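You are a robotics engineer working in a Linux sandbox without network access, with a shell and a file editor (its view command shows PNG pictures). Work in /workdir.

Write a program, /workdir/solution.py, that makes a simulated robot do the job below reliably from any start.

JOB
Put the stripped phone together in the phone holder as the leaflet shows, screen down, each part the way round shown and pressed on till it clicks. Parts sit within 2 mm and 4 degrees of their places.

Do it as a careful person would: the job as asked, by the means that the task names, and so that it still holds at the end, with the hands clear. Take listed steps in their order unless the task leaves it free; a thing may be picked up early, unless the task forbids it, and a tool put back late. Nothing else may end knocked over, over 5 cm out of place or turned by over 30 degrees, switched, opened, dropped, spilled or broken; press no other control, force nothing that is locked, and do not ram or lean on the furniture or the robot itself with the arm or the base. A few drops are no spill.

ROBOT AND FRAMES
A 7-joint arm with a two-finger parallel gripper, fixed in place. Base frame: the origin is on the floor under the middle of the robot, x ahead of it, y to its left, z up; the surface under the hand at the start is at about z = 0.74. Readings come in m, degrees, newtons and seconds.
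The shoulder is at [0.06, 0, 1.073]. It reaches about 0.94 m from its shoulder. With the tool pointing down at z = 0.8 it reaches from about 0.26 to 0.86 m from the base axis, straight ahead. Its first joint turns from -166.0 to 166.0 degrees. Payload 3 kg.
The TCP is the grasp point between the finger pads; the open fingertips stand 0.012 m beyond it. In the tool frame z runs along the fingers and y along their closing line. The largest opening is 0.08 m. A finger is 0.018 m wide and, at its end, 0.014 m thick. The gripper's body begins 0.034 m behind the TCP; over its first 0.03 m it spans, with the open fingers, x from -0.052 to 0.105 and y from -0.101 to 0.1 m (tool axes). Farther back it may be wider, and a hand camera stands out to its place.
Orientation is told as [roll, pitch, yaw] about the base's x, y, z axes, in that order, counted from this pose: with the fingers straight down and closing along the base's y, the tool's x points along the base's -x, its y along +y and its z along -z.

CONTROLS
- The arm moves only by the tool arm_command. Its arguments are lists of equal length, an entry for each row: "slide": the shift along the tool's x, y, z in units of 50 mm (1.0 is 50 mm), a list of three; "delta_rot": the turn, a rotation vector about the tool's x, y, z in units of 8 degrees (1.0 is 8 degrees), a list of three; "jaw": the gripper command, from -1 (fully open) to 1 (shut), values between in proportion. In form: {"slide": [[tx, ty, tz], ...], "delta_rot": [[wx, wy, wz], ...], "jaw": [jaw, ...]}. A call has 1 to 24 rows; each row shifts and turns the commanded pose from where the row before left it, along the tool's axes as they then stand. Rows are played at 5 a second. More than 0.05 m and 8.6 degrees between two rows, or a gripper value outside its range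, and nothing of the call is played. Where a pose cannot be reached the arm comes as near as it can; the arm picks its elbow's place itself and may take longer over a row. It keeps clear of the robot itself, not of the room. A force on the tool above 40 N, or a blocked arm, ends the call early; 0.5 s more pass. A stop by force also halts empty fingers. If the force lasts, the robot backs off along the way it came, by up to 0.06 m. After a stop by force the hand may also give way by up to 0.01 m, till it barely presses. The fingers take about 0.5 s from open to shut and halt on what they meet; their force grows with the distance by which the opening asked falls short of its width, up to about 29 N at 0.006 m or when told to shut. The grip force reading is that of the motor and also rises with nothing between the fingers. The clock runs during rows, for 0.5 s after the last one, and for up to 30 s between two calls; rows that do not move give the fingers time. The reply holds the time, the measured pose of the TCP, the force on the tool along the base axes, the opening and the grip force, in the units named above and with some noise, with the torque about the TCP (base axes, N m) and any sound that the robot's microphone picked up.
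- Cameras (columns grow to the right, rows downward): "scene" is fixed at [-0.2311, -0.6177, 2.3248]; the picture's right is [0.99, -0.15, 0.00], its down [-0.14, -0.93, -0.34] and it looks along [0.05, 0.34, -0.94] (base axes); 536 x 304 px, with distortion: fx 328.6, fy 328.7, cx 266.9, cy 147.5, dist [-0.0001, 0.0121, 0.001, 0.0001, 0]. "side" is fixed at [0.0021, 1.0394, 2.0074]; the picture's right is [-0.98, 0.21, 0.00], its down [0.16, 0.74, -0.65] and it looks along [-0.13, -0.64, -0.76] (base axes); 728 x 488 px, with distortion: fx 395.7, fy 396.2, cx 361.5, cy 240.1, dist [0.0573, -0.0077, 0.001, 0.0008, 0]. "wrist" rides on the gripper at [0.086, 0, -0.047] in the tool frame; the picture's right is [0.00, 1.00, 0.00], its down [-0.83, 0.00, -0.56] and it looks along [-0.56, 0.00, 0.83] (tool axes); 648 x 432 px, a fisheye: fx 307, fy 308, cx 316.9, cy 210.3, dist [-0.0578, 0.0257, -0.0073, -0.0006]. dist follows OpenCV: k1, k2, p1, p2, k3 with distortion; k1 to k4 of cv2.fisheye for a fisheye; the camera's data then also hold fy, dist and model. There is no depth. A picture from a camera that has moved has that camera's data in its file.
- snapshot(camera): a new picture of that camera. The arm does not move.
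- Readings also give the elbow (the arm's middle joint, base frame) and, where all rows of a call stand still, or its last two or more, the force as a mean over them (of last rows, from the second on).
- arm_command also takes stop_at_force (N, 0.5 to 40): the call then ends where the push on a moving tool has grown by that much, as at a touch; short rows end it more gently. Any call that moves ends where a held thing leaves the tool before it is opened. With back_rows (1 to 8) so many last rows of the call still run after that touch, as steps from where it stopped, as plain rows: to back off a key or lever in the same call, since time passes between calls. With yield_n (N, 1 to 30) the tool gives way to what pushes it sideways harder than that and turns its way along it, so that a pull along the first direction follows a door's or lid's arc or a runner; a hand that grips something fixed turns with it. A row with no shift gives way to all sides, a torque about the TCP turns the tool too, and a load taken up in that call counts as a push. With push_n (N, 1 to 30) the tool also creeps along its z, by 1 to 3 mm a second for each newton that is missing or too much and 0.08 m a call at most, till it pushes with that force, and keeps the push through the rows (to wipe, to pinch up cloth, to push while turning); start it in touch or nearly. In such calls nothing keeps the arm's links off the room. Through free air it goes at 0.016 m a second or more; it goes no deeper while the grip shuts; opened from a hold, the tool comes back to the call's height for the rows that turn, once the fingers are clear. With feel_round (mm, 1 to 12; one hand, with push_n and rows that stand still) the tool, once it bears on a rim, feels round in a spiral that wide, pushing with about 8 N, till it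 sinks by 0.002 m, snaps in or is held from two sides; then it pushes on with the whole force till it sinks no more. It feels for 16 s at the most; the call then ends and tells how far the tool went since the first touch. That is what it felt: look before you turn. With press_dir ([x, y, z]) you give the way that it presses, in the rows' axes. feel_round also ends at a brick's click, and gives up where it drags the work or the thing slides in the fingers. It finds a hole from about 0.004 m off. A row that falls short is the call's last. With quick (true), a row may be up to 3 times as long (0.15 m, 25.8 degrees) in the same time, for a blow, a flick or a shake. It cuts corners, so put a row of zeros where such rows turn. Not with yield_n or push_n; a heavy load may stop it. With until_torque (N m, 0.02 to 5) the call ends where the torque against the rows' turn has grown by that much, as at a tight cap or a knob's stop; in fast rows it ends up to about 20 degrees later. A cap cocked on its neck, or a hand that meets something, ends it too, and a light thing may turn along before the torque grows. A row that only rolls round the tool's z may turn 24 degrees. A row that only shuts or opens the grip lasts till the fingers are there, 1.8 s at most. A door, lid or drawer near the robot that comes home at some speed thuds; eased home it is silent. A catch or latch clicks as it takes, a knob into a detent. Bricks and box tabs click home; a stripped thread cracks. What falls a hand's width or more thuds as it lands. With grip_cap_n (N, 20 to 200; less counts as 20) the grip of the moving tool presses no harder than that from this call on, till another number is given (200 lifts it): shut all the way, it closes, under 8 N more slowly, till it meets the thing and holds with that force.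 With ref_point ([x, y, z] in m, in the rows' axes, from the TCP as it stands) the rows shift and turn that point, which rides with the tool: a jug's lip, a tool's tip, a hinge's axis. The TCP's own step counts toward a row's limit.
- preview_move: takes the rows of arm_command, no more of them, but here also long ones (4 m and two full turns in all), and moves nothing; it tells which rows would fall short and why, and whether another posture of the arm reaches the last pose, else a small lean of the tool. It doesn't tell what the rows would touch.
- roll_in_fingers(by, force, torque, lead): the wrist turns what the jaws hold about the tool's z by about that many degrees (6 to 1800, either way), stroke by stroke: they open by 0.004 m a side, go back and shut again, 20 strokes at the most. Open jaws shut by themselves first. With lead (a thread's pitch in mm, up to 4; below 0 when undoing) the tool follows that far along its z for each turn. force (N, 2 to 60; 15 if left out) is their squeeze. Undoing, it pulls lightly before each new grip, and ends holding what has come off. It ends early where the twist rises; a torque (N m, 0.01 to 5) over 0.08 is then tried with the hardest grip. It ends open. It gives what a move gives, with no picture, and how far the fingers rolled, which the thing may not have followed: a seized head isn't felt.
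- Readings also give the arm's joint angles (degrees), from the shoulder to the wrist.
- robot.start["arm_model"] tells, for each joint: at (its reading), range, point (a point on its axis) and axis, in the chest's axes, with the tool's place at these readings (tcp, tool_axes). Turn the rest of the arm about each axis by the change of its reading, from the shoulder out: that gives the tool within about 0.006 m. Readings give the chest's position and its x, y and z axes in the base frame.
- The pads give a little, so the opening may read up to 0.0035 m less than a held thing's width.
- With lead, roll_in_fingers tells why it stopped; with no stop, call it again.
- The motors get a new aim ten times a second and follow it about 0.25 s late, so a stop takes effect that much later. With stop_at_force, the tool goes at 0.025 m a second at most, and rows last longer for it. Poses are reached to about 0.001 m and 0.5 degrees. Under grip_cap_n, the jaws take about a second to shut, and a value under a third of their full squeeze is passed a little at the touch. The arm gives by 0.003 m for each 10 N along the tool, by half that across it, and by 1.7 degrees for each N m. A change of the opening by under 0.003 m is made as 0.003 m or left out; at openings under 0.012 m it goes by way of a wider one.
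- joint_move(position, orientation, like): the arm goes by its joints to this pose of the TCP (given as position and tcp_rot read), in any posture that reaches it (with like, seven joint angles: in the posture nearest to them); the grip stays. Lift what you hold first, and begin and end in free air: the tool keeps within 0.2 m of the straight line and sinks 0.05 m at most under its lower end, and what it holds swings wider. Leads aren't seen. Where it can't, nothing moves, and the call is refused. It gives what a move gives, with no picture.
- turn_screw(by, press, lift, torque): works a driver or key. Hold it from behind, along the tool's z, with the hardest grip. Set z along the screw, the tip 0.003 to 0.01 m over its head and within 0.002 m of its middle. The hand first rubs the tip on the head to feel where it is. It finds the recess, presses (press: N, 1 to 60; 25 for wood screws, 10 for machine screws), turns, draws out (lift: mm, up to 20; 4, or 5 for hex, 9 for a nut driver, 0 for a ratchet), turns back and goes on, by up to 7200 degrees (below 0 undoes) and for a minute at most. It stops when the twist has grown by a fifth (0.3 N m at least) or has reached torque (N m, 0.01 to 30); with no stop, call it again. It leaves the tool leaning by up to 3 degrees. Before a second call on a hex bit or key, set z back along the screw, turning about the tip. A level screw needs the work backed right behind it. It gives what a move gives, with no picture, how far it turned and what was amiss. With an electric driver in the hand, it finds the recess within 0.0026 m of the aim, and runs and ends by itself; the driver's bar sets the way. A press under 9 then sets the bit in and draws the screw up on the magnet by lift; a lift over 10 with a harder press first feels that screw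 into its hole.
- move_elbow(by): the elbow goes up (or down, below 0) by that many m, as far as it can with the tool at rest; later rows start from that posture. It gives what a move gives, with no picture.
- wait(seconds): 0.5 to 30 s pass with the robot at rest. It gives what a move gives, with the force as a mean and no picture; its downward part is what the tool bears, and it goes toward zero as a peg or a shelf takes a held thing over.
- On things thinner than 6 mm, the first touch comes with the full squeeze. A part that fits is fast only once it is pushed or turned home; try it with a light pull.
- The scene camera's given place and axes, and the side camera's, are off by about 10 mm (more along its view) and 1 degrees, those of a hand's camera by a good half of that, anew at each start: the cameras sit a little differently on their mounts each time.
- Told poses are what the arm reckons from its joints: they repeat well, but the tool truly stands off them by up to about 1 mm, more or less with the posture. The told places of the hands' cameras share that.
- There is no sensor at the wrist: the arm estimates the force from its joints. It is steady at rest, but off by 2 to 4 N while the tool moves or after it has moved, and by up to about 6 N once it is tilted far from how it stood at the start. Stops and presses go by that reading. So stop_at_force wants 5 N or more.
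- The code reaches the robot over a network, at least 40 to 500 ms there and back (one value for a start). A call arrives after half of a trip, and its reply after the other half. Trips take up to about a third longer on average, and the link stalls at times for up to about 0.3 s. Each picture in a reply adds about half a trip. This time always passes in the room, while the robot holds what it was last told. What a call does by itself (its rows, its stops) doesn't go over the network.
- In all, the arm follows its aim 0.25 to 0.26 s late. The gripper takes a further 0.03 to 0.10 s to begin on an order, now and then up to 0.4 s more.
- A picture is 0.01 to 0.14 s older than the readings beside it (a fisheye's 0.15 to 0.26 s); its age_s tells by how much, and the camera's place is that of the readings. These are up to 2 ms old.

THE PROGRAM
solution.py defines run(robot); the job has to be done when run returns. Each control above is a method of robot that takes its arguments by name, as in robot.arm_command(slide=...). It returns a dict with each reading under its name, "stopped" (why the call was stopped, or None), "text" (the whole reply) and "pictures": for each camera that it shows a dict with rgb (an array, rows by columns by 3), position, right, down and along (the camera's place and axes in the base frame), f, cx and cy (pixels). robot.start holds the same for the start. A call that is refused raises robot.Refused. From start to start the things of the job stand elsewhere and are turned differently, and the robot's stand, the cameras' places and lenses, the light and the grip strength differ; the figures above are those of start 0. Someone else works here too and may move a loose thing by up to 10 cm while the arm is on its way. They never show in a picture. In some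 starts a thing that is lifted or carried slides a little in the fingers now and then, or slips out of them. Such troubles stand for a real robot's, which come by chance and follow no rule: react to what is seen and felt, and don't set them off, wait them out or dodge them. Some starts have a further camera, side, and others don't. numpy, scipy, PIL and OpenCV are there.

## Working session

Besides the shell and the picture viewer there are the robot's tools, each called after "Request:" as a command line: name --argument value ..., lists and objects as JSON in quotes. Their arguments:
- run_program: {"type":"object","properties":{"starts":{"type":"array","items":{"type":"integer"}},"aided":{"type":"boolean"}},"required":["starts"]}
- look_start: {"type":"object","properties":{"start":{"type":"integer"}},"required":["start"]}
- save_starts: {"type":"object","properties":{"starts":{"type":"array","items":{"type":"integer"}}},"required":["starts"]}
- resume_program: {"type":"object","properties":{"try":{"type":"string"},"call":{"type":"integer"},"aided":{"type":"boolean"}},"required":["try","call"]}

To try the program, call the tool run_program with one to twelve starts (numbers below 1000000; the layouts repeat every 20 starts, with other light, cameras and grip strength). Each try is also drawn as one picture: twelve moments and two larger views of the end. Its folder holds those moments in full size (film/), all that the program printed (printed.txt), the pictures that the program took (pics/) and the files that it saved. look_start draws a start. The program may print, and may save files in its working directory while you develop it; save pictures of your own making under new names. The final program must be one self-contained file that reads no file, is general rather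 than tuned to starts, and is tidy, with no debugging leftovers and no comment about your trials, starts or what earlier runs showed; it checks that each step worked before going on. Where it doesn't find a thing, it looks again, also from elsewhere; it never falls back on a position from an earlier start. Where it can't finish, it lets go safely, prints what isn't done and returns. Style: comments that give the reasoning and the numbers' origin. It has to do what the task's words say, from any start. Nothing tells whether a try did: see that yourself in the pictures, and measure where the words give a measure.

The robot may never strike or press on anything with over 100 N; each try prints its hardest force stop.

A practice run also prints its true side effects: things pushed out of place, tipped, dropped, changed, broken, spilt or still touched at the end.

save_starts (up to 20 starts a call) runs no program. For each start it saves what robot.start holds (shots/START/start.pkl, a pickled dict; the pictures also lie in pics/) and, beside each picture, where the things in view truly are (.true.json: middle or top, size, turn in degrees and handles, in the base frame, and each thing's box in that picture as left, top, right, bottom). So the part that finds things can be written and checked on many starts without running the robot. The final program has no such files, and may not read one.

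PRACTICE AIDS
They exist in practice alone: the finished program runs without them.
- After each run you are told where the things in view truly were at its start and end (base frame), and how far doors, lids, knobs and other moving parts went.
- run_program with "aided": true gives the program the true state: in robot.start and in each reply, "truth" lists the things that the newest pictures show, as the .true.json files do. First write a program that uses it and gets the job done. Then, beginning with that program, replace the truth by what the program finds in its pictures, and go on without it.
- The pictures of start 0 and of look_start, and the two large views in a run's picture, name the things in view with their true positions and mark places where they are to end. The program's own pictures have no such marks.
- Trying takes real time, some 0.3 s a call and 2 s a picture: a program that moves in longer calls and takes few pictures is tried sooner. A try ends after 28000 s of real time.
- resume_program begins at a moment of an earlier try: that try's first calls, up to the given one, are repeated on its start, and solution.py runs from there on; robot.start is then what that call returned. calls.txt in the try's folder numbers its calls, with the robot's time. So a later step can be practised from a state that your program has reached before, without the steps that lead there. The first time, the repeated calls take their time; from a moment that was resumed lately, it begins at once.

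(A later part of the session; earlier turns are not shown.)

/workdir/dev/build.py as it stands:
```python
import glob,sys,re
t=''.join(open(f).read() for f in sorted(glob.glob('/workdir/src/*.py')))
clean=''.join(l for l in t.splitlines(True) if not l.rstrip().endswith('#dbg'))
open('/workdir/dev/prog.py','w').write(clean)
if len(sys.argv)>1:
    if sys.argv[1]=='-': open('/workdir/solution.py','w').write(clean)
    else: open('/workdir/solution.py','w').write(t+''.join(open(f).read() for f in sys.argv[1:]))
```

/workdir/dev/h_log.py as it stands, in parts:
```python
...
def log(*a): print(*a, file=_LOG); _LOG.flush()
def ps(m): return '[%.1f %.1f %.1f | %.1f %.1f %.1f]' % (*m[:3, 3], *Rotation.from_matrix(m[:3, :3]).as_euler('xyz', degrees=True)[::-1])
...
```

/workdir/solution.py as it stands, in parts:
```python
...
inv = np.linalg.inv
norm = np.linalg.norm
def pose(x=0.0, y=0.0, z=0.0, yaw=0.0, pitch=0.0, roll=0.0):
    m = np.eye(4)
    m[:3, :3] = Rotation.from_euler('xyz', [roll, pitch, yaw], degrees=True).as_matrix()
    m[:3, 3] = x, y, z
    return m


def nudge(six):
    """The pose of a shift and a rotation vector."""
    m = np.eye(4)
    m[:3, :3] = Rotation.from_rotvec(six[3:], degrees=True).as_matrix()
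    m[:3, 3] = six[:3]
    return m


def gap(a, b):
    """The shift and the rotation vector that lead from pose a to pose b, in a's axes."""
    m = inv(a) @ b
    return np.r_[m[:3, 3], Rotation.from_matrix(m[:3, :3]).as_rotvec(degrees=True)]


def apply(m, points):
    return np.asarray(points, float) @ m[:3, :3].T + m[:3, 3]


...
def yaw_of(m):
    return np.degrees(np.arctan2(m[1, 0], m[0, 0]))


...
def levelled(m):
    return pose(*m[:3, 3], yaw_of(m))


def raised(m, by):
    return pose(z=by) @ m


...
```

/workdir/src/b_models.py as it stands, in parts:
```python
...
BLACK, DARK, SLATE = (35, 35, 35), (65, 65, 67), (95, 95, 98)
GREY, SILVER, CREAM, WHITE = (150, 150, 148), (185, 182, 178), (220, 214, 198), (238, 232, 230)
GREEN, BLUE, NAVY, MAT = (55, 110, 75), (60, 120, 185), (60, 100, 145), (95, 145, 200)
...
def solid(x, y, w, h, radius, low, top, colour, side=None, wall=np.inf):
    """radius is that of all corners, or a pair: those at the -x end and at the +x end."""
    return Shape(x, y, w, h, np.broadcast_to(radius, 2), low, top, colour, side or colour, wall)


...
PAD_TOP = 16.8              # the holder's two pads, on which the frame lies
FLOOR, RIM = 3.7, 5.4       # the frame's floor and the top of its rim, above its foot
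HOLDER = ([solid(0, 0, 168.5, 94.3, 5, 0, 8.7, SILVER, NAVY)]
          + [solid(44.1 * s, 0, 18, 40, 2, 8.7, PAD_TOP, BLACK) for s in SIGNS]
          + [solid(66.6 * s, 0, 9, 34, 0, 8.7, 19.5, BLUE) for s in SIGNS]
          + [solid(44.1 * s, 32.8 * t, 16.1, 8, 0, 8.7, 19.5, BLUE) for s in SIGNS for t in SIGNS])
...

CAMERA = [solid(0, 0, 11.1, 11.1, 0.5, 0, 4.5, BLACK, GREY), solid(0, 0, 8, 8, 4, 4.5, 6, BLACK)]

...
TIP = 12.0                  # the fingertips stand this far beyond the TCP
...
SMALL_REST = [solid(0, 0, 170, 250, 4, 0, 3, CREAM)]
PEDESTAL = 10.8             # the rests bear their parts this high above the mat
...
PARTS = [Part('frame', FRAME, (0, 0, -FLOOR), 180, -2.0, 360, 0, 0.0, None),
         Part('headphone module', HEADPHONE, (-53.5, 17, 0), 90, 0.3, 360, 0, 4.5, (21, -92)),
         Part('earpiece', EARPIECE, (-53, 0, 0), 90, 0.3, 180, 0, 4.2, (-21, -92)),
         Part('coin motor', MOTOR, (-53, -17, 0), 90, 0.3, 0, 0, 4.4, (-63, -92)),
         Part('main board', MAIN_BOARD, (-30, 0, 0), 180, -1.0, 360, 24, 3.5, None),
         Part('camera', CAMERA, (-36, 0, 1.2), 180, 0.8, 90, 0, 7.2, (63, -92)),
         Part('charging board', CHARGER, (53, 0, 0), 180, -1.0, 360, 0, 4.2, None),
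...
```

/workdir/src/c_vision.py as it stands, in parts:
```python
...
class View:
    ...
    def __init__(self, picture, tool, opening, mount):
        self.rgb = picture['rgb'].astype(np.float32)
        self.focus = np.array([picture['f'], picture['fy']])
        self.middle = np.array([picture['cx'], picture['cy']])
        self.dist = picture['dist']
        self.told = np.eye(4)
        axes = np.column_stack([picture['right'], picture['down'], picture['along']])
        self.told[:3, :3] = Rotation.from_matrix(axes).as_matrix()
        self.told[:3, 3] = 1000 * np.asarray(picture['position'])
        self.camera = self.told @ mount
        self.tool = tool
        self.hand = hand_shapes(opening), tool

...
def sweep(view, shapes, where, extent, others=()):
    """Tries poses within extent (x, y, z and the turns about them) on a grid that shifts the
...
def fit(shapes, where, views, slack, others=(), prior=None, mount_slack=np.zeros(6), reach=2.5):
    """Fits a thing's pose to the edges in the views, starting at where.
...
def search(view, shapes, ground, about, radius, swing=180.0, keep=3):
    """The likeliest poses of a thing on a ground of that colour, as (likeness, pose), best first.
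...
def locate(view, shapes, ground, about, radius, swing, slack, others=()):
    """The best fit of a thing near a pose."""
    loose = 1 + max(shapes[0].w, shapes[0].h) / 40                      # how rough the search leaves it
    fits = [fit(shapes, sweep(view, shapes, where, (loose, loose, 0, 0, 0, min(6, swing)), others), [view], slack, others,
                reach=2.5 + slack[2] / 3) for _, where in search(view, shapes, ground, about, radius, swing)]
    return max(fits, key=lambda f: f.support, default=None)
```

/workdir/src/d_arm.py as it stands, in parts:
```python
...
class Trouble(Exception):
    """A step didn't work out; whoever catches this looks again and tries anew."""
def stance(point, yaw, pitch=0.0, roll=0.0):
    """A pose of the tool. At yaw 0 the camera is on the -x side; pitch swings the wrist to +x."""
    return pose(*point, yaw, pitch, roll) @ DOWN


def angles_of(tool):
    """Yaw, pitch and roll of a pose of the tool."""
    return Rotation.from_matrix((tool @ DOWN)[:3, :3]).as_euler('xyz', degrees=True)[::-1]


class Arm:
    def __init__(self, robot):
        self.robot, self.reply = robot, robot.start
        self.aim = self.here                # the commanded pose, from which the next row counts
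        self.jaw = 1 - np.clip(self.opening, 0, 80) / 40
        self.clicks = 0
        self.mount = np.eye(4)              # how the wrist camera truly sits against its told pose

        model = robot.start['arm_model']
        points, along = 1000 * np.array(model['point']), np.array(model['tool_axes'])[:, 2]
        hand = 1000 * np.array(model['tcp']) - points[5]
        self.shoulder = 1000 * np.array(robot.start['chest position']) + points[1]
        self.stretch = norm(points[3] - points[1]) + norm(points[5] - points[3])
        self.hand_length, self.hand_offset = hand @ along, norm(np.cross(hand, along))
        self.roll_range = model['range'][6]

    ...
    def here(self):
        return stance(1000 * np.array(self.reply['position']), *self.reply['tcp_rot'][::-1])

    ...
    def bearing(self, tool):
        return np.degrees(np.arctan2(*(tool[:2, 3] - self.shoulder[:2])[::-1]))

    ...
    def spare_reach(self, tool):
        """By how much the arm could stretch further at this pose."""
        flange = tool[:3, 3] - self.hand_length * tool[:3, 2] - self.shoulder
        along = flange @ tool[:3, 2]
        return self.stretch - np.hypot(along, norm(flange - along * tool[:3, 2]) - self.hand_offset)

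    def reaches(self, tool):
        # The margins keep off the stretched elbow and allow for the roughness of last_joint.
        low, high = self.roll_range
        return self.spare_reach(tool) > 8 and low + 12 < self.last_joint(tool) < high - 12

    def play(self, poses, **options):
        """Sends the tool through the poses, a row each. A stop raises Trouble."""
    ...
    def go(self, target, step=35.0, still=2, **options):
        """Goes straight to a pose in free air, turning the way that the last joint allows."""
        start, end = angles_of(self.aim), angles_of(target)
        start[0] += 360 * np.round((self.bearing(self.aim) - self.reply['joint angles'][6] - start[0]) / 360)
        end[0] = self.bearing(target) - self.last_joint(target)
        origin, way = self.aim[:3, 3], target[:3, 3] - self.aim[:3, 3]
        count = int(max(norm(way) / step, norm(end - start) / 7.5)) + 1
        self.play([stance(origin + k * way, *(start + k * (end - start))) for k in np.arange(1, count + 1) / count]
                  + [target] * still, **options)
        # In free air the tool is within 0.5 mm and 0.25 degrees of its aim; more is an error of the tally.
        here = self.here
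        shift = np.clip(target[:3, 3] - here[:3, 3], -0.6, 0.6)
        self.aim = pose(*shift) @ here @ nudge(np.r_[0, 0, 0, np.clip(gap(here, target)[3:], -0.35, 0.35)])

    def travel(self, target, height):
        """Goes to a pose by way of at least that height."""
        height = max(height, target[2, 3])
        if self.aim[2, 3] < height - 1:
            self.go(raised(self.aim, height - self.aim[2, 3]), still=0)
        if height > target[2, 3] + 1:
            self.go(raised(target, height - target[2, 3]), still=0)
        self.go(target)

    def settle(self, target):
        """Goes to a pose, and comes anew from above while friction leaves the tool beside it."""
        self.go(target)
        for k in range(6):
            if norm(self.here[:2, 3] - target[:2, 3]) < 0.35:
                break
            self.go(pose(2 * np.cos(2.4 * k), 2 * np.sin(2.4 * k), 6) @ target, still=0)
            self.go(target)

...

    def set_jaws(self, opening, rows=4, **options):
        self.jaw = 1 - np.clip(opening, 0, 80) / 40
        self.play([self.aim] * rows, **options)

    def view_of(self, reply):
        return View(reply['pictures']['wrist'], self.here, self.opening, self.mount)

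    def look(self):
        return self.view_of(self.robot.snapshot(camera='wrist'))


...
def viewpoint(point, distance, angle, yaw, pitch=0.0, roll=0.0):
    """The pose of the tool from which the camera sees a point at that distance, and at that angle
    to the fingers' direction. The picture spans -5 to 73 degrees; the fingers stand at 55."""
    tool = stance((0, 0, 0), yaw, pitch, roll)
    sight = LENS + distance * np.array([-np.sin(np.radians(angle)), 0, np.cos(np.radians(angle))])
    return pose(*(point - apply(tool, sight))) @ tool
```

```bash
cd /workdir && python - <<'EOF'
t=open('src/c_vision.py').read()
a=t.index("        self.told = np.eye(4)"); b=t.index("        self.hand = hand_shapes")
t=t[:a]+"        self.tool, self.camera = tool, tool @ mount\n"+t[b:]
open('src/c_vision.py','w').write(t)

t=open('src/d_arm.py').read()
t=t.replace("""        self.mount = np.eye(4)              # how the wrist camera truly sits against its told pose
""","""
        # The wrist camera's pose in tool axes: as told for now, and exact after Job.calibrate.
        picture, camera = robot.start['pictures']['wrist'], np.eye(4)
        camera[:3, :3] = Rotation.from_matrix(np.column_stack([picture[k] for k in ('right', 'down', 'along')])).as_matrix()
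        camera[:3, 3] = 1000 * np.asarray(picture['position'])
        self.mount = inv(self.here) @ camera
""")
a=t.index("        # In free air the tool is within"); b=t.index("    def travel(")
t=t[:a]+"""        if still:
            self.retally(0.7)

    def retally(self, share):
        \"\"\"Rows count from the commanded pose, which no reply tells, so self.aim drifts on long ways.
        At rest in free air the reading shows it again, but for a scatter of 0.3 mm.\"\"\"
        self.aim = self.aim @ nudge(share * gap(self.aim, self.here))

"""+t[b:]
a=t.index("    def settle("); b=t.index("    def set_jaws(")
t=t[:a]+'''    def settle(self, target, within=0.3):
        """Goes to a pose, and comes anew from above while the scatter leaves the tool beside it."""
        self.go(target)
        for k in range(8):
            if norm(self.here[:2, 3] - target[:2, 3]) < within:
                break
            self.play([raised(target, 3)] * 2 + [target] * 2)
            self.retally(0.4)

    def descend(self, height, step, until):
        """Goes straight down to that height, or till until(the load gained) holds; returns that gain.

        The force reading is only good at rest, hence the steps. Rows of 0.5 mm are slow enough
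        to meet something rigid, and the arm's give then adds no more than 3 N for each mm.
        """
        idle, gain = self.load, 0.0
        while not until(gain) and self.aim[2, 3] > height + 0.01:
            by = min(step, self.aim[2, 3] - height)
            rows = int(np.ceil(by / 0.5))
            self.play([raised(self.aim, -by * min(k / rows, 1)) for k in range(1, rows + 3)])
            gain = self.load - idle
            self.trace += '%.1f:%.0f%s ' % (self.here[2, 3] - height, gain, '*' * self.clicks if 'snap' in self.reply['text'] else '')  #dbg
        return gain

    trace = ''  #dbg
'''+t[b:]
open('src/d_arm.py','w').write(t)

t=open('src/b_models.py').read()
t=t.replace("solid(0, 0, 8, 8, 4, 4.5, 6, BLACK)]","solid(0, 0, 8, 8, 4, 4.5, 6, BLACK)]")
t=t.replace("90, 0, 7.2, (63, -92))","90, 0, 6.7, (63, -92))")
open('src/b_models.py','w').write(t)
EOF
cat > src/e_job.py <<'EOF'


# --------------------------------------------------------------------------------------
# The job
# --------------------------------------------------------------------------------------

TABLE = 740.0
MOUNT_SLACK = np.array([6, 6, 10, 0.7, 0.7, 0.7])
Grip = namedtuple('Grip', 'tool turn width opening')


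def top_of(part):
    return max(s.top for s in part.shapes)


def length_of(part):
    return max(part.shapes[0].w, part.shapes[0].h)


def is_small(part):
    return length_of(part) < 20


def touched(gain):
    return gain > 4


class Job:
    def __init__(self, robot):
        self.arm = Arm(robot)
        self.holder = self.rest = self.floor = None
        self.frame_in_holder = pose(z=PAD_TOP)
        self.last_seen = {}
        self.done = []

    @property
    def clear(self):
        """The height of the TCP at which what it holds passes over everything on the mat."""
        return self.holder[2, 3] + 46 + TIP

    def find_holder(self):
        arm = self.arm
        view = arm.view_of(arm.robot.start)
        for _, where in search(view, HOLDER, MAT, pose(400, 0, TABLE), 600, 90):
            arm.travel(viewpoint(where[:3, 3], 350, 25, arm.bearing(where)), TABLE + 310)
            found = locate(arm.look(), HOLDER, MAT, where, 60, 15, (15, 15, 15, 3, 3, 8))
            if found and found.support > 0.6:
                holder = levelled(found.pose)
                self.holder = holder if holder[:2, 1] @ holder[:2, 3] > 0 else holder @ pose(yaw=180)
                return
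        raise Trouble('the holder is not to be found')

    def calibrate(self):
        arm, rough, told = self.arm, self.holder, self.arm.mount
        views, seen = [], []

        def disagreement(x):
            holder, mount = rough @ pose(*x[:4]), told @ nudge(x[4:])
            return np.concatenate([gap(holder, v.tool @ mount @ s) for v, s in zip(views, seen)] + [0.3 * x[4:] / MOUNT_SLACK])

        for turn, distance, angle, pitch in ((90, 190, 25, 0), (45, 150, 28, 0), (90, 130, 30, 20), (135, 160, 22, -20),
                                             (180, 170, 35, 25), (180, 140, 30, 0), (225, 150, 28, 0)):
            tool = viewpoint(apply(self.holder, (0, 0, PAD_TOP)), distance, angle, yaw_of(rough) + turn, pitch)
            if not arm.reaches(tool):
                continue
            arm.travel(tool, 0)
            view = arm.look()
            found = locate(view, HOLDER, MAT, self.holder, 25, 8, (10, 10, 15, 3, 3, 5))
            if found and found.support > 0.7:
                views.append(view)
                seen.append(inv(view.camera) @ found.pose)
                x = least_squares(disagreement, np.zeros(10)).x
                self.holder, arm.mount = rough @ pose(*x[:4]), told @ nudge(x[4:])
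        for v in views:
            v.camera = v.tool @ arm.mount
        found = fit(HOLDER, self.holder, views, (5, 5, 5, 0, 0, 2), mount_slack=MOUNT_SLACK)
        self.holder, arm.mount = found.pose, arm.mount @ found.mount
        self.floor = self.holder[2, 3] + PAD_TOP + FLOOR
        log('holder', ps(self.holder), 'mount', gap(told, arm.mount), 'support %.2f' % found.support, len(views))  #dbg

    def seat(self, part):
        return self.holder @ self.frame_in_holder @ pose(*part.seat) @ pose(z=FLOOR)

    def scenery(self):
        return [(HOLDER, self.holder)] + [(p.shapes, self.seat(p)) for p in self.done]

    def overview(self, x, y):
        self.arm.travel(viewpoint(apply(self.holder, (x, y, 0)), 270, 22, yaw_of(self.holder) + 180), self.clear)
        return self.arm.look()

    def hints(self, part):
        if part.name in self.last_seen:
            yield self.last_seen[part.name]
        side = 235 if length_of(part) > 56.5 else -235
        if part.slot:
            if self.rest is not None:
                yield self.rest @ pose(*part.slot, PEDESTAL)
            found = locate(self.overview(side, -15), SMALL_REST, MAT, self.holder @ pose(side, -15), 120, 60, (5, 5, 0.5, 0.3, 0.3, 4))
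            if found and found.support > 0.6:
                self.rest = levelled(found.pose)
                yield self.rest @ pose(*part.slot, PEDESTAL)
        for x, y in ((side, -15), (0, -15), (-side, -15)):
            about = self.holder @ pose(x, y, PEDESTAL)
            for _, where in search(self.overview(x, y), part.shapes, CREAM, about, 170, part.period / 2):
                yield where

    def plan_grip(self, part, where):
        arm, body = self.arm, part.shapes[0]
        tip = part.tip if where[2, 3] > self.holder[2, 3] + PEDESTAL - 2.5 else max(part.tip, 0.5)
        ways = [(turn, 0, 0, 0) for turn in (part.turn, part.turn - 180)]
        if not is_small(part):
            ways += [(180, 0, roll, shift) for roll, shift in ((1.5, 0), (3, 0), (4, 0), (4, -3), (4, -6)) for roll, shift in ((roll, shift), (-roll, -shift))]
        ways += [(turn, pitch, 0, 0) for lean in range(0, 31, 5) for turn, pitch in ((270, lean), (90, -lean))]
        for turn, pitch, roll, shift in ways:
            width = body.h if turn % 180 == 0 else body.w
            tool = stance(where[:3, 3] + (0, 0, tip), yaw_of(where) + turn, pitch, roll) @ pose(0, shift, -TIP)
            if width < 72 and arm.reaches(tool):
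                return Grip(tool, turn, width, min(80, width + 8 + 2 * abs(shift)))
        raise Trouble('the %s is out of reach' % part.name)

    def inspect(self, part, hint):
        arm = self.arm
        grip = self.plan_grip(part, hint)
        arm.jaw = 1 - max(grip.opening, 20) / 40
        arm.travel(viewpoint(hint[:3, 3], 120 if is_small(part) else 170, 18, *angles_of(grip.tool)), self.clear)
        steep = arm.look()
        slack = (3, 3, 1.5, 0.3, 0.3, 6 if part.period else 0)
        found = locate(steep, part.shapes, CREAM, hint, 16, min(20, part.period / 2), slack)
        log('  steep', found and (ps(found.pose), '%.2f' % found.support))  #dbg
        if not found or found.support < 0.5:
            return None
        grip = self.plan_grip(part, found.pose)
        arm.jaw = 1 - grip.opening / 40
        arm.go(raised(grip.tool, 24))
        near = arm.look()
        found = fit(part.shapes, found.pose, [steep, near], slack, reach=4)
        alone = fit(part.shapes, found.pose, [near], (0.3, 0.3, 0.1, 0, 0, 0))
        log('  both', ps(found.pose), '%.2f %.2f' % (found.support, alone.support), gap(found.pose, alone.pose)[:3])  #dbg
        return alone.pose if alone.support > 0.4 else None

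    def pick(self, part):
        arm = self.arm
        where = next((w for w in (self.inspect(part, h) for h in self.hints(part)) if w is not None), None)
        if where is None:
            raise Trouble('the %s is not to be found' % part.name)
        self.last_seen[part.name] = where
        grip = self.plan_grip(part, where)
        log('  grip', grip.turn, angles_of(grip.tool)[1:], 'spare %.0f' % arm.spare_reach(grip.tool))  #dbg
        arm.settle(raised(grip.tool, top_of(part) - part.tip + 2))
        arm.descend(grip.tool[2, 3], 2.5, touched)
        before = gap(grip.tool, arm.here)  #dbg
        arm.set_jaws(0, rows=8, grip_cap_n=20)
        held = inv(arm.here) @ where
        log('  gripped %.1f of %.1f, %.0f N, load %.0f' % (arm.opening, grip.width, arm.reply['grip_force'], arm.load), before[:3], gap(grip.tool, arm.here)[:3])  #dbg
        if not -2.5 < arm.opening - grip.width < 1:
            raise Trouble('the %s is not between the fingers' % part.name)
        held = pose(held[0, 3], 0, held[2, 3]) @ inv(stance((0, 0, 0), grip.turn, angles_of(grip.tool)[1]))
        found, _ = self.in_hand(part, grip, held, 'gripped')
        if part is PARTS[0] and found.support > 0.5:
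            arm.mount = pose(y=-np.clip(found.pose[1, 3], -1, 1)) @ arm.mount
        arm.go(raised(arm.aim, 9), step=3, still=0)
        return grip, held

    def in_hand(self, part, grip, held, label):
        arm = self.arm
        arm.label, arm.extra = label, dict(held=held, part=part.name, frame=self.frame_in_holder, holder=self.holder, floor=self.floor)  #dbg
        view = arm.look()
        expected = view.tool @ held
        across = grip.turn % 180 == 0
        extent = (0, 1, 2.5, 8, 0, 0) if across else (1, 0, 2.5, 0, 8, 0)
        slide = 0.3 if is_small(part) else 2
        slack = (slide, 1, 2, 4, 2, 0.5) if across else (1, slide, 2, 2, 4, 0.5)
        found = fit(part.shapes, sweep(view, part.shapes, raised(expected, 0.7), extent), [view], slack, prior=expected)
        log('  %s' % label, (inv(view.tool) @ found.pose - held)[:3, 3], gap(expected, found.pose)[3:], '%.2f' % found.support, 'opening %.1f' % arm.opening)  #dbg
        return found._replace(pose=inv(view.tool) @ found.pose), view

    def set_down(self, grip, target):
        arm = self.arm
        arm.settle(raised(target, 6))
        arm.trace = ''  #dbg
        gain = arm.descend(target[2, 3] - 3, 1.2, touched)
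        log('  down', gap(target, arm.here), arm.trace)  #dbg
        arm.set_jaws(grip.width + 4)

    def square(self, part, grip):
        arm, clicks = self.arm, self.arm.clicks
        tool = self.seat(part) @ stance((0, 0, TIP + 3.4), grip.turn)
        tool[2, 3] += self.floor - self.seat(part)[2, 3] + part.seat[2]
        arm.settle(tool)
        arm.set_jaws(0, rows=8)
        arm.trace = ''  #dbg
        arm.descend(tool[2, 3] - 5, 1, lambda gain: gain > 7 or arm.clicks > clicks)
        log('  square', arm.opening, gap(tool, arm.here)[:3], arm.trace)  #dbg
        arm.set_jaws(grip.width + 4)

    def press(self, part, clicks):
        arm, seat = self.arm, self.seat(part)
        home = self.floor + part.pressed + TIP
        arm.go(raised(arm.here, max(5, home + 7 - arm.here[2, 3])), step=4, still=0)
        arm.set_jaws(part.spread)
        arm.settle(stance([*seat[:2, 3], home + 3.5], yaw_of(seat) + part.turn), 0.7)
        arm.trace = ''  #dbg
        arm.descend(home - 18, 1.3, lambda gain: gain > (7 if arm.clicks > clicks or not part.pressed else 30))
        proud = arm.here[2, 3] - home
        log('  press', ' '.join('%.1f:%s' % (float(s.split(':')[0]) - 18, s.split(':')[1]) for s in arm.trace.split()))  #dbg
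        arm.go(raised(arm.here, 20), step=5, still=0)
        return proud

    def mount_part(self, part):
        arm = self.arm
        log('====', part.name, arm.robot.n)  #dbg
        while True:
            grip, held = self.pick(part)
            if (grip.turn - part.turn) % 180 == 0 and abs(angles_of(grip.tool)[1]) < 1:
                break
            spot = self.holder @ pose(0, -105)
            target = spot @ inv(held)
            arm.travel(raised(target, 20), self.clear)
            self.set_down(grip, target)
            arm.go(raised(arm.here, 15), step=4, still=0)
            self.last_seen[part.name] = spot
        arm.travel(raised(self.seat(part) @ inv(held), 20), self.clear)
        found, view = self.in_hand(part, grip, held, 'hover')
        kept = np.zeros(6)
        if not is_small(part) and found.support > 0.45:
            kept[3:5] = np.clip(gap(held, found.pose)[3:5], -3, 3)
            held = found.pose
        found = fit(HOLDER, self.holder, [view], (1, 1, 0.5, 0, 0, 0.5), self.scenery()[1:] + [(part.shapes, view.tool @ held)])
        log('  holder at hover', gap(self.holder, found.pose), '%.2f' % found.support, found.count)  #dbg
        self.holder = found.pose
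        clicks = arm.clicks
        self.set_down(grip, self.seat(part) @ nudge(kept) @ inv(held))
        if is_small(part) and part.period and arm.clicks == clicks:
            self.square(part, grip)
        proud = self.press(part, clicks)
        arm.jaw = 0
        arm.travel(viewpoint(self.seat(part)[:3, 3], 130, 18, yaw_of(self.holder) + part.turn), self.clear)
        arm.label = 'check'  #dbg
        view = arm.look()
        found = fit(part.shapes, self.seat(part), [view], (1, 1, 0.3, 0.1, 0.1, 3 if part.period else 0), self.scenery())
        log('  RESULT', part.name, 'proud %.1f' % proud, gap(self.seat(part), found.pose)[[0, 1, 5]], '%.2f' % found.support, 'clicks', arm.clicks)  #dbg
        if not self.done:
            holder = fit(HOLDER, self.holder, [view], (1, 1, 0.5, 0, 0, 0.5), [(part.shapes, found.pose)]).pose
            x, y, _, _, _, yaw = gap(holder, found.pose)
            log('  frame in holder', gap(holder, found.pose))  #dbg
            self.frame_in_holder = pose(x, y, PAD_TOP, yaw)
            self.floor += proud
        self.done.append(part)


def run(robot):
    job = Job(robot)
    job.find_holder()
    job.calibrate()
    for part in PARTS:
        job.mount_part(part)
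    job.arm.go(raised(job.arm.aim, 120))
EOF
python dev/build.py dev/h_log.py && python -c "import ast;ast.parse(open('solution.py').read())"
```

```text
(no output)
```

Request:
run_program --starts '[3,4,5,6,7,8,10,12,13,15,18,19]' --aided true

```text
start 3: the program ran to its end; ended at 791 s after 536 calls; force stops 0; side effects: none; picture: runs/019_start3/film.png
truly, at the start (base frame, m): phone frame middle [0.569, 0.145, 0.754], turned -44.0 degrees; coin motor middle [0.235, 0.478, 0.753], turned -35.0 degrees; grilled earpiece middle [0.269, 0.454, 0.753], turned -35.0 degrees; headphone module middle [0.304, 0.43, 0.753], turned -35.0 degrees; phone main board middle [0.297, 0.535, 0.753], turned -35.0 degrees; square camera middle [0.338, 0.406, 0.754], turned -35.0 degrees; narrow charging board middle [0.366, 0.486, 0.753], turned -35.0 degrees; inner cover middle [0.353, 0.608, 0.753], turned -35.0 degrees; long loudspeaker middle [0.419, 0.562, 0.754], turned -35.0 degrees; flat battery middle [0.634, 0.211, 0.754], turned -44.0 degrees; phone back shell middle [0.698, 0.277, 0.755], turned -44.0 degrees; large parts rest middle [0.634, 0.211, 0.749], turned -44.0 degrees
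truly, at the end (base frame, m): phone frame middle [0.504, 0.384, 0.76], turned -45.0 degrees; phone main board middle [0.483, 0.406, 0.762], turned -45.0 degrees; square camera middle [0.479, 0.41, 0.765], turned -46.0 degrees; narrow charging board middle [0.542, 0.347, 0.763], turned -44.0 degrees; inner cover middle [0.478, 0.411, 0.765], turned -45.0 degrees; long loudspeaker middle [0.542, 0.347, 0.764], turned -45.0 degrees; flat battery middle [0.515, 0.373, 0.763], turned -45.0 degrees; phone back shell middle [0.504, 0.384, 0.764], turned -45.0 degrees; small parts rest middle [0.339, 0.518, 0.748], turned -35.0 degrees; phone leaflet middle [0.727, 0.522, 0.873], turned -44.0 degrees; large parts rest middle [0.634, 0.211, 0.749], turned -44.0 degrees; small plug middle [0.224, 0.628, 0.744], turned -45.0 degrees; blue phone middle [0.294, 0.761, 0.769], turned -45.0 degrees; charging lead middle [0.119, 0.593, 0.742]

start 4: the program ran to its end; ended at 789 s after 527 calls; force stops 0; side effects: none; picture: runs/019_start4/film.png
truly, at the start (base frame, m): phone frame middle [0.58, 0.124, 0.754], turned -54.0 degrees; coin motor middle [0.227, 0.443, 0.753], turned -33.0 degrees; grilled earpiece middle [0.262, 0.42, 0.753], turned -33.0 degrees; headphone module middle [0.297, 0.397, 0.753], turned -33.0 degrees; phone main board middle [0.287, 0.502, 0.753], turned -33.0 degrees; square camera middle [0.332, 0.375, 0.754], turned -33.0 degrees; narrow charging board middle [0.358, 0.456, 0.753], turned -33.0 degrees; inner cover middle [0.341, 0.577, 0.753], turned -33.0 degrees; long loudspeaker middle [0.408, 0.533, 0.754], turned -33.0 degrees; flat battery middle [0.654, 0.178, 0.754], turned -54.0 degrees; phone back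 shell middle [0.729, 0.232, 0.755], turned -54.0 degrees; small parts rest middle [0.33, 0.486, 0.748], turned -33.0 degrees; charging lead middle [0.119, 0.593, 0.742]; small plug middle [0.224, 0.628, 0.744], turned -45.0 degrees
truly, at the end (base frame, m): phone frame middle [0.504, 0.384, 0.76], turned -45.0 degrees; phone main board middle [0.483, 0.405, 0.762], turned -45.0 degrees; square camera middle [0.479, 0.409, 0.764], turned -46.0 degrees; narrow charging board middle [0.542, 0.347, 0.763], turned -44.0 degrees; inner cover middle [0.478, 0.411, 0.765], turned -45.0 degrees; long loudspeaker middle [0.542, 0.347, 0.764], turned -45.0 degrees; flat battery middle [0.515, 0.373, 0.763], turned -45.0 degrees; phone back shell middle [0.504, 0.384, 0.764], turned -45.0 degrees; small parts rest middle [0.33, 0.486, 0.748], turned -33.0 degrees; phone leaflet middle [0.695, 0.639, 0.873], turned -36.0 degrees; large parts rest middle [0.654, 0.178, 0.749], turned -54.0 degrees; small plug middle [0.224, 0.628, 0.744], turned -45.0 degrees; blue phone middle [0.294, 0.761, 0.769], turned -45.0 degrees; charging lead middle [0.119, 0.593, 0.742]

start 5: the program ran to its end; ended at 948 s after 522 calls; force stops 0; side effects: none; picture: runs/019_start5/film.png
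truly, at the start (base frame, m): phone frame middle [0.542, 0.262, 0.754], turned -68.0 degrees; coin motor middle [0.234, 0.641, 0.753], turned -57.0 degrees; grilled earpiece middle [0.257, 0.606, 0.753], turned -57.0 degrees; headphone module middle [0.279, 0.571, 0.753], turned -57.0 degrees; phone main board middle [0.312, 0.671, 0.753], turned -57.0 degrees; square camera middle [0.302, 0.536, 0.754], turned -57.0 degrees; narrow charging board middle [0.359, 0.599, 0.753], turned -57.0 degrees; inner cover middle [0.392, 0.717, 0.753], turned -57.0 degrees; long loudspeaker middle [0.436, 0.649, 0.754], turned -57.0 degrees; flat battery middle [0.627, 0.297, 0.754], turned -68.0 degrees; phone back shell middle [0.712, 0.331, 0.755], turned -68.0 degrees; small parts rest middle [0.345, 0.638, 0.748], turned -57.0 degrees
truly, at the end (base frame, m): phone frame middle [0.469, 0.491, 0.76], turned -45.0 degrees; phone main board middle [0.447, 0.512, 0.762], turned -45.0 degrees; square camera middle [0.443, 0.516, 0.765], turned -47.0 degrees; narrow charging board middle [0.506, 0.453, 0.763], turned -44.0 degrees; inner cover middle [0.442, 0.517, 0.765], turned -45.0 degrees; long loudspeaker middle [0.506, 0.453, 0.764], turned -45.0 degrees; flat battery middle [0.48, 0.48, 0.763], turned -45.0 degrees; phone back shell middle [0.469, 0.491, 0.764], turned -45.0 degrees; small parts rest middle [0.345, 0.638, 0.748], turned -57.0 degrees; phone leaflet middle [0.699, 0.706, 0.873], turned -55.0 degrees; large parts rest middle [0.627, 0.297, 0.749], turned -68.0 degrees; small plug middle [0.189, 0.734, 0.744], turned -45.0 degrees; blue phone middle [0.258, 0.867, 0.769], turned -45.0 degrees

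start 6: the program ran to its end; ended at 861 s after 502 calls; force stops 0; side effects: none; picture: runs/019_start6/film.png
truly, at the start (base frame, m): phone frame middle [0.458, 0.148, 0.754], turned -45.0 degrees; coin motor middle [0.16, 0.5, 0.753], turned -52.0 degrees; grilled earpiece middle [0.186, 0.467, 0.753], turned -52.0 degrees; headphone module middle [0.212, 0.434, 0.753], turned -52.0 degrees; phone main board middle [0.235, 0.537, 0.753], turned -52.0 degrees; square camera middle [0.238, 0.401, 0.754], turned -52.0 degrees; narrow charging board middle [0.288, 0.47, 0.753], turned -52.0 degrees; inner cover middle [0.31, 0.59, 0.753], turned -52.0 degrees; long loudspeaker middle [0.36, 0.527, 0.754], turned -52.0 degrees; flat battery middle [0.523, 0.213, 0.754], turned -45.0 degrees; phone back shell middle [0.587, 0.279, 0.755], turned -45.0 degrees; small parts rest middle [0.271, 0.507, 0.748], turned -52.0 degrees; small plug middle [0.154, 0.628, 0.744], turned -45.0 degrees; charging lead middle [0.048, 0.593, 0.742]
truly, at the end (base frame, m): phone frame middle [0.433, 0.384, 0.76], turned -45.0 degrees; phone main board middle [0.412, 0.406, 0.762], turned -45.0 degrees; square camera middle [0.408, 0.41, 0.764], turned -46.0 degrees; narrow charging board middle [0.471, 0.347, 0.763], turned -45.0 degrees; inner cover middle [0.407, 0.411, 0.765], turned -45.0 degrees; long loudspeaker middle [0.471, 0.347, 0.764], turned -46.0 degrees; flat battery middle [0.444, 0.373, 0.763], turned -45.0 degrees; phone back shell middle [0.433, 0.384, 0.764], turned -45.0 degrees; small parts rest middle [0.271, 0.507, 0.748], turned -52.0 degrees; phone leaflet middle [0.576, 0.649, 0.873], turned -37.0 degrees; large parts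 rest middle [0.523, 0.213, 0.749], turned -45.0 degrees; small plug middle [0.154, 0.628, 0.744], turned -45.0 degrees; blue phone middle [0.223, 0.761, 0.769], turned -45.0 degrees; charging lead middle [0.048, 0.593, 0.742]

start 7: the program ran to its end; ended at 177 s after 119 calls; force stops 0; side effects: none; picture: runs/019_start7/film.png
truly, at the start (base frame, m): phone frame middle [0.572, 0.125, 0.754], turned -47.0 degrees; coin motor middle [0.197, 0.508, 0.753], turned -51.0 degrees; grilled earpiece middle [0.224, 0.476, 0.753], turned -51.0 degrees; headphone module middle [0.25, 0.443, 0.753], turned -51.0 degrees; phone main board middle [0.272, 0.546, 0.753], turned -51.0 degrees; square camera middle [0.277, 0.411, 0.754], turned -51.0 degrees; narrow charging board middle [0.326, 0.481, 0.753], turned -51.0 degrees; inner cover middle [0.346, 0.601, 0.753], turned -51.0 degrees; long loudspeaker middle [0.397, 0.539, 0.754], turned -51.0 degrees; flat battery middle [0.639, 0.188, 0.754], turned -47.0 degrees; phone back shell middle [0.706, 0.251, 0.755], turned -47.0 degrees; large parts rest middle [0.639, 0.188, 0.749], turned -47.0 degrees
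truly, at the end (base frame, m): phone frame middle [0.469, 0.349, 0.76], turned -45.0 degrees; coin motor middle [0.197, 0.508, 0.753], turned -51.0 degrees; grilled earpiece middle [0.224, 0.475, 0.745], turned -44.0 degrees; headphone module middle [0.443, 0.399, 0.763], turned -44.0 degrees; phone main board middle [0.272, 0.546, 0.753], turned -51.0 degrees; square camera middle [0.277, 0.411, 0.754], turned -51.0 degrees; narrow charging board middle [0.326, 0.481, 0.753], turned -51.0 degrees; inner cover middle [0.346, 0.601, 0.753], turned -51.0 degrees; long loudspeaker middle [0.397, 0.539, 0.754], turned -51.0 degrees; flat battery middle [0.639, 0.188, 0.754], turned -47.0 degrees; phone back shell middle [0.706, 0.251, 0.755], turned -47.0 degrees; small parts rest middle [0.308, 0.518, 0.748], turned -51.0 degrees; small plug middle [0.189, 0.592, 0.744], turned -45.0 degrees; charging lead middle [0.084, 0.558, 0.742]; large plug middle [0.119, 0.664, 0.744], turned -45.0 degrees; blue phone middle [0.259, 0.725, 0.769], turned -45.0 degrees
EXC <run_path>.Trouble: the arm stopped: stopped in row 2: the held thing left the tool; the commanded pose is now the measured one

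start 8: the program ran to its end; ended at 583 s after 350 calls; force stops 0; side effects: none; picture: runs/019_start8/film.png
truly, at the start (base frame, m): phone frame middle [0.542, 0.022, 0.754], turned -56.0 degrees; grilled earpiece middle [0.235, 0.397, 0.753], turned -42.0 degrees; headphone module middle [0.266, 0.369, 0.753], turned -42.0 degrees; phone main board middle [0.272, 0.474, 0.753], turned -42.0 degrees; square camera middle [0.297, 0.341, 0.754], turned -42.0 degrees; narrow charging board middle [0.335, 0.417, 0.753], turned -42.0 degrees; inner cover middle [0.338, 0.539, 0.753], turned -42.0 degrees; long loudspeaker middle [0.397, 0.485, 0.754], turned -42.0 degrees; flat battery middle [0.618, 0.073, 0.754], turned -56.0 degrees; phone back shell middle [0.695, 0.125, 0.755], turned -56.0 degrees; large parts rest middle [0.618, 0.073, 0.749], turned -56.0 degrees
truly, at the end (base frame, m): phone frame middle [0.469, 0.278, 0.76], turned -45.0 degrees; phone main board middle [0.448, 0.299, 0.762], turned -45.0 degrees; narrow charging board middle [0.506, 0.241, 0.763], turned -44.0 degrees; inner cover middle [0.337, 0.54, 0.753], turned -42.0 degrees; long loudspeaker middle [0.397, 0.485, 0.754], turned -42.0 degrees; flat battery middle [0.618, 0.073, 0.754], turned -56.0 degrees; phone back shell middle [0.695, 0.125, 0.755], turned -56.0 degrees; small parts rest middle [0.312, 0.451, 0.748], turned -42.0 degrees; blue phone middle [0.259, 0.655, 0.769], turned -45.0 degrees; small plug middle [0.189, 0.522, 0.744], turned -45.0 degrees; large plug middle [0.119, 0.593, 0.744], turned -45.0 degrees; yellow phone middle [0.193, 0.72, 0.769], turned -45.0 degrees; charging lead middle [0.084, 0.487, 0.742]; small plug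 middle [0.076, 0.635, 0.744], turned -45.0 degrees; phone leaflet middle [0.671, 0.455, 0.873], turned -49.0 degrees; large plug middle [0.006, 0.706, 0.744], turned -45.0 degrees
EXC <run_path>.Trouble: the arm stopped: stopped in row 1: the held thing left the tool; the commanded pose is now the measured one

start 10: the program ran to its end; ended at 790 s after 521 calls; force stops 0; side effects: none; picture: runs/019_start10/film.png
truly, at the start (base frame, m): phone frame middle [0.644, 0.143, 0.754], turned -32.0 degrees; coin motor middle [0.301, 0.541, 0.753], turned -60.0 degrees; grilled earpiece middle [0.322, 0.505, 0.753], turned -60.0 degrees; headphone module middle [0.343, 0.468, 0.753], turned -60.0 degrees; phone main board middle [0.381, 0.567, 0.753], turned -60.0 degrees; square camera middle [0.364, 0.432, 0.754], turned -60.0 degrees; narrow charging board middle [0.424, 0.493, 0.753], turned -60.0 degrees; inner cover middle [0.463, 0.608, 0.753], turned -60.0 degrees; long loudspeaker middle [0.503, 0.539, 0.754], turned -60.0 degrees; flat battery middle [0.692, 0.221, 0.754], turned -32.0 degrees; phone back shell middle [0.741, 0.299, 0.755], turned -32.0 degrees; large parts rest middle [0.692, 0.221, 0.749], turned -32.0 degrees
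truly, at the end (base frame, m): phone frame middle [0.575, 0.384, 0.76], turned -45.0 degrees; phone main board middle [0.554, 0.405, 0.762], turned -45.0 degrees; square camera middle [0.55, 0.409, 0.765], turned -46.0 degrees; narrow charging board middle [0.613, 0.347, 0.763], turned -45.0 degrees; inner cover middle [0.549, 0.411, 0.765], turned -45.0 degrees; long loudspeaker middle [0.613, 0.346, 0.764], turned -45.0 degrees; flat battery middle [0.586, 0.373, 0.763], turned -45.0 degrees; phone back shell middle [0.575, 0.384, 0.764], turned -45.0 degrees; small parts rest middle [0.412, 0.533, 0.748], turned -60.0 degrees; large parts rest middle [0.692, 0.221, 0.749], turned -32.0 degrees; phone leaflet middle [0.85, 0.524, 0.873], turned -58.0 degrees; small plug middle [0.295, 0.628, 0.744], turned -45.0 degrees; blue phone middle [0.365, 0.761, 0.769], turned -45.0 degrees

start 12: the program ran to its end; ended at 526 s after 344 calls; force stops 0; side effects: none; picture: runs/019_start12/film.png
truly, at the start (base frame, m): phone frame middle [0.602, 0.16, 0.754], turned -23.0 degrees; coin motor middle [0.19, 0.46, 0.753], turned -37.0 degrees; grilled earpiece middle [0.224, 0.435, 0.753], turned -37.0 degrees; headphone module middle [0.257, 0.409, 0.753], turned -37.0 degrees; phone main board middle [0.255, 0.514, 0.753], turned -37.0 degrees; square camera middle [0.29, 0.383, 0.754], turned -37.0 degrees; narrow charging board middle [0.322, 0.463, 0.753], turned -37.0 degrees; inner cover middle [0.314, 0.584, 0.753], turned -37.0 degrees; long loudspeaker middle [0.378, 0.535, 0.754], turned -37.0 degrees; flat battery middle [0.638, 0.244, 0.754], turned -23.0 degrees; phone back shell middle [0.675, 0.328, 0.755], turned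 -23.0 degrees; small parts rest middle [0.296, 0.495, 0.748], turned -37.0 degrees; small plug middle [0.225, 0.628, 0.744], turned -45.0 degrees; charging lead middle [0.119, 0.593, 0.742]; blue phone middle [0.294, 0.761, 0.769], turned -45.0 degrees; large plug middle [0.155, 0.699, 0.744], turned -45.0 degrees
truly, at the end (base frame, m): phone frame middle [0.504, 0.384, 0.76], turned -45.0 degrees; coin motor middle [0.455, 0.409, 0.763], turned -45.0 degrees; grilled earpiece middle [0.467, 0.422, 0.763], turned -45.0 degrees; headphone module middle [0.478, 0.434, 0.763], turned -44.0 degrees; phone main board middle [0.483, 0.405, 0.762], turned -45.0 degrees; square camera middle [0.478, 0.409, 0.764], turned -46.0 degrees; narrow charging board middle [0.542, 0.347, 0.763], turned -45.0 degrees; inner cover middle [0.347, 0.55, 0.746], turned -39.0 degrees; long loudspeaker middle [0.378, 0.535, 0.754], turned -37.0 degrees; flat battery middle [0.638, 0.244, 0.754], turned -23.0 degrees; phone back shell middle [0.675, 0.328, 0.755], turned -23.0 degrees; small parts rest middle [0.296, 0.495, 0.748], turned -37.0 degrees; small plug middle [0.225, 0.628, 0.744], turned -45.0 degrees; blue phone middle [0.294, 0.761, 0.769], turned -45.0 degrees; charging lead middle [0.119, 0.593, 0.742]; large plug middle [0.155, 0.699, 0.744], turned -45.0 degrees
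EXC <run_path>.Trouble: the arm stopped: stopped in row 4: the held thing left the tool; the commanded pose is now the measured one

start 13: the program ran to its end; ended at 1049 s after 582 calls; force stops 0; side effects: none; picture: runs/019_start13/film.png
truly, at the start (base frame, m): phone frame middle [0.493, 0.348, 0.754], turned -68.0 degrees; coin motor middle [0.181, 0.707, 0.753], turned -48.0 degrees; grilled earpiece middle [0.209, 0.675, 0.753], turned -48.0 degrees; headphone module middle [0.237, 0.644, 0.753], turned -48.0 degrees; phone main board middle [0.254, 0.748, 0.753], turned -48.0 degrees; square camera middle [0.265, 0.613, 0.754], turned -48.0 degrees; narrow charging board middle [0.311, 0.685, 0.753], turned -48.0 degrees; inner cover middle [0.325, 0.806, 0.753], turned -48.0 degrees; long loudspeaker middle [0.379, 0.747, 0.754], turned -48.0 degrees; flat battery middle [0.579, 0.383, 0.754], turned -68.0 degrees; phone back shell middle [0.664, 0.417, 0.755], turned -68.0 degrees; large parts rest middle [0.579, 0.383, 0.749], turned -68.0 degrees; small parts rest middle [0.291, 0.722, 0.748], turned -48.0 degrees
truly, at the end (base frame, m): phone frame middle [0.469, 0.561, 0.76], turned -45.0 degrees; phone main board middle [0.447, 0.582, 0.762], turned -45.0 degrees; square camera middle [0.443, 0.587, 0.765], turned -45.0 degrees; narrow charging board middle [0.506, 0.524, 0.763], turned -45.0 degrees; inner cover middle [0.442, 0.588, 0.765], turned -45.0 degrees; long loudspeaker middle [0.506, 0.524, 0.764], turned -45.0 degrees; flat battery middle [0.48, 0.55, 0.763], turned -45.0 degrees; phone back shell middle [0.469, 0.561, 0.764], turned -45.0 degrees; small parts rest middle [0.291, 0.722, 0.748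], turned -48.0 degrees; large parts rest middle [0.579, 0.383, 0.749], turned -68.0 degrees; phone leaflet middle [0.716, 0.743, 0.873], turned -41.0 degrees; small plug middle [0.189, 0.805, 0.744], turned -45.0 degrees; blue phone middle [0.258, 0.938, 0.769], turned -45.0 degrees

start 15: the program ran to its end; ended at 723 s after 494 calls; force stops 0; side effects: none; picture: runs/019_start15/film.png
truly, at the start (base frame, m): phone frame middle [0.392, 0.213, 0.754], turned -63.0 degrees; phone main board middle [0.163, 0.603, 0.753], turned -50.0 degrees; square camera middle [0.17, 0.467, 0.754], turned -50.0 degrees; narrow charging board middle [0.218, 0.538, 0.753], turned -50.0 degrees; inner cover middle [0.236, 0.658, 0.753], turned -50.0 degrees; long loudspeaker middle [0.288, 0.597, 0.754], turned -50.0 degrees; flat battery middle [0.474, 0.255, 0.754], turned -63.0 degrees; phone back shell middle [0.556, 0.297, 0.755], turned -63.0 degrees; large parts rest middle [0.474, 0.255, 0.749], turned -63.0 degrees; worn thumb stick middle [0.667, 0.179, 0.753], turned -45.0 degrees; worn thumb stick middle [0.713, 0.133, 0.753], turned -45.0 degrees; new thumb stick middle [0.769, 0.002, 0.766], turned -45.0 degrees
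truly, at the end (base frame, m): phone frame middle [0.328, 0.42, 0.76], turned -45.0 degrees; phone main board middle [0.306, 0.441, 0.762], turned -45.0 degrees; square camera middle [0.302, 0.445, 0.765], turned -46.0 degrees; narrow charging board middle [0.365, 0.382, 0.763], turned -45.0 degrees; inner cover middle [0.301, 0.446, 0.765], turned -45.0 degrees; long loudspeaker middle [0.365, 0.382, 0.764], turned -45.0 degrees; flat battery middle [0.338, 0.409, 0.763], turned -45.0 degrees; phone back shell middle [0.328, 0.42, 0.764], turned -45.0 degrees; small parts rest middle [0.199, 0.575, 0.748], turned -50.0 degrees; phone leaflet middle [0.537, 0.606, 0.873], turned -44.0 degrees; large parts rest middle [0.474, 0.255, 0.749], turned -63.0 degrees; small plug middle [0.048, 0.663, 0.744], turned -45.0 degrees; blue phone middle [0.117, 0.796, 0.769], turned -45.0 degrees; charging lead middle [-0.058, 0.628, 0.742]

start 18: the program ran to its end; ended at 211 s after 145 calls; force stops 1, the hardest at 40 N; side effects: ph ear is still touched; picture: runs/019_start18/film.png
truly, at the start (base frame, m): phone frame middle [0.607, 0.298, 0.754], turned -45.0 degrees; coin motor middle [0.205, 0.576, 0.753], turned -39.0 degrees; grilled earpiece middle [0.238, 0.55, 0.753], turned -39.0 degrees; phone main board middle [0.27, 0.629, 0.753], turned -39.0 degrees; square camera middle [0.303, 0.497, 0.754], turned -39.0 degrees; narrow charging board middle [0.336, 0.576, 0.753], turned -39.0 degrees; inner cover middle [0.331, 0.698, 0.753], turned -39.0 degrees; long loudspeaker middle [0.394, 0.647, 0.754], turned -39.0 degrees; flat battery middle [0.671, 0.363, 0.754], turned -45.0 degrees; phone back shell middle [0.736, 0.429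, 0.755], turned -45.0 degrees; charging lead middle [0.119, 0.734, 0.742]; small parts rest middle [0.311, 0.609, 0.748], turned -39.0 degrees; small plug middle [0.225, 0.769, 0.744], turned -45.0 degrees; charging lead middle [0.006, 0.848, 0.742]; large plug middle [0.155, 0.841, 0.744], turned -45.0 degrees
truly, at the end (base frame, m): phone frame middle [0.488, 0.541, 0.761], turned -46.0 degrees; grilled earpiece middle [0.46, 0.571, 0.765], turned -45.0 degrees; phone main board middle [0.27, 0.629, 0.753], turned -39.0 degrees; narrow charging board middle [0.336, 0.576, 0.753], turned -39.0 degrees; inner cover middle [0.331, 0.698, 0.753], turned -39.0 degrees; long loudspeaker middle [0.394, 0.647, 0.754], turned -39.0 degrees; flat battery middle [0.671, 0.363, 0.754], turned -45.0 degrees; phone back shell middle [0.736, 0.429, 0.755], turned -45.0 degrees; small parts rest middle [0.311, 0.609, 0.748], turned -39.0 degrees; large parts rest middle [0.671, 0.363, 0.749], turned -45.0 degrees; phone leaflet middle [0.646, 0.798, 0.873], turned -60.0 degrees; small plug middle [0.225, 0.769, 0.744], turned -45.0 degrees; blue phone middle [0.294, 0.902, 0.769], turned -45.0 degrees; charging lead middle [0.119, 0.734, 0.742]; large plug middle [0.155, 0.841, 0.744], turned -45.0 degrees
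EXC <run_path>.Trouble: the arm stopped: stopped in row 1: the force on the tool passed its limit at 40 N (the readings are from after the stop); the commanded pose is now the measured one

start 19: the program ran to its end; ended at 838 s after 523 calls; force stops 0; side effects: none; picture: runs/019_start19/film.png
truly, at the start (base frame, m): phone frame middle [0.612, 0.197, 0.754], turned -37.0 degrees; grilled earpiece middle [0.315, 0.526, 0.753], turned -56.0 degrees; headphone module middle [0.338, 0.491, 0.753], turned -56.0 degrees; phone main board middle [0.37, 0.592, 0.753], turned -56.0 degrees; square camera middle [0.361, 0.457, 0.754], turned -56.0 degrees; narrow charging board middle [0.417, 0.521, 0.753], turned -56.0 degrees; inner cover middle [0.449, 0.639, 0.753], turned -56.0 degrees; long loudspeaker middle [0.494, 0.572, 0.754], turned -56.0 degrees; flat battery middle [0.667, 0.271, 0.754], turned -37.0 degrees; phone back shell middle [0.721, 0.345, 0.755], turned -37.0 degrees
truly, at the end (base frame, m): phone frame middle [0.539, 0.42, 0.76], turned -45.0 degrees; phone main board middle [0.518, 0.441, 0.762], turned -44.0 degrees; square camera middle [0.514, 0.445, 0.765], turned -46.0 degrees; narrow charging board middle [0.577, 0.383, 0.763], turned -44.0 degrees; inner cover middle [0.513, 0.447, 0.765], turned -44.0 degrees; long loudspeaker middle [0.577, 0.382, 0.764], turned -45.0 degrees; flat battery middle [0.55, 0.409, 0.763], turned -45.0 degrees; phone back shell middle [0.539, 0.42, 0.764], turned -45.0 degrees; small parts rest middle [0.403, 0.56, 0.748], turned -56.0 degrees; large parts rest middle [0.667, 0.271, 0.749], turned -37.0 degrees; phone leaflet middle [0.703, 0.69, 0.873], turned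 -57.0 degrees; small plug middle [0.26, 0.663, 0.744], turned -45.0 degrees; blue phone middle [0.329, 0.796, 0.769], turned -45.0 degrees; charging lead middle [0.154, 0.628, 0.742]
```

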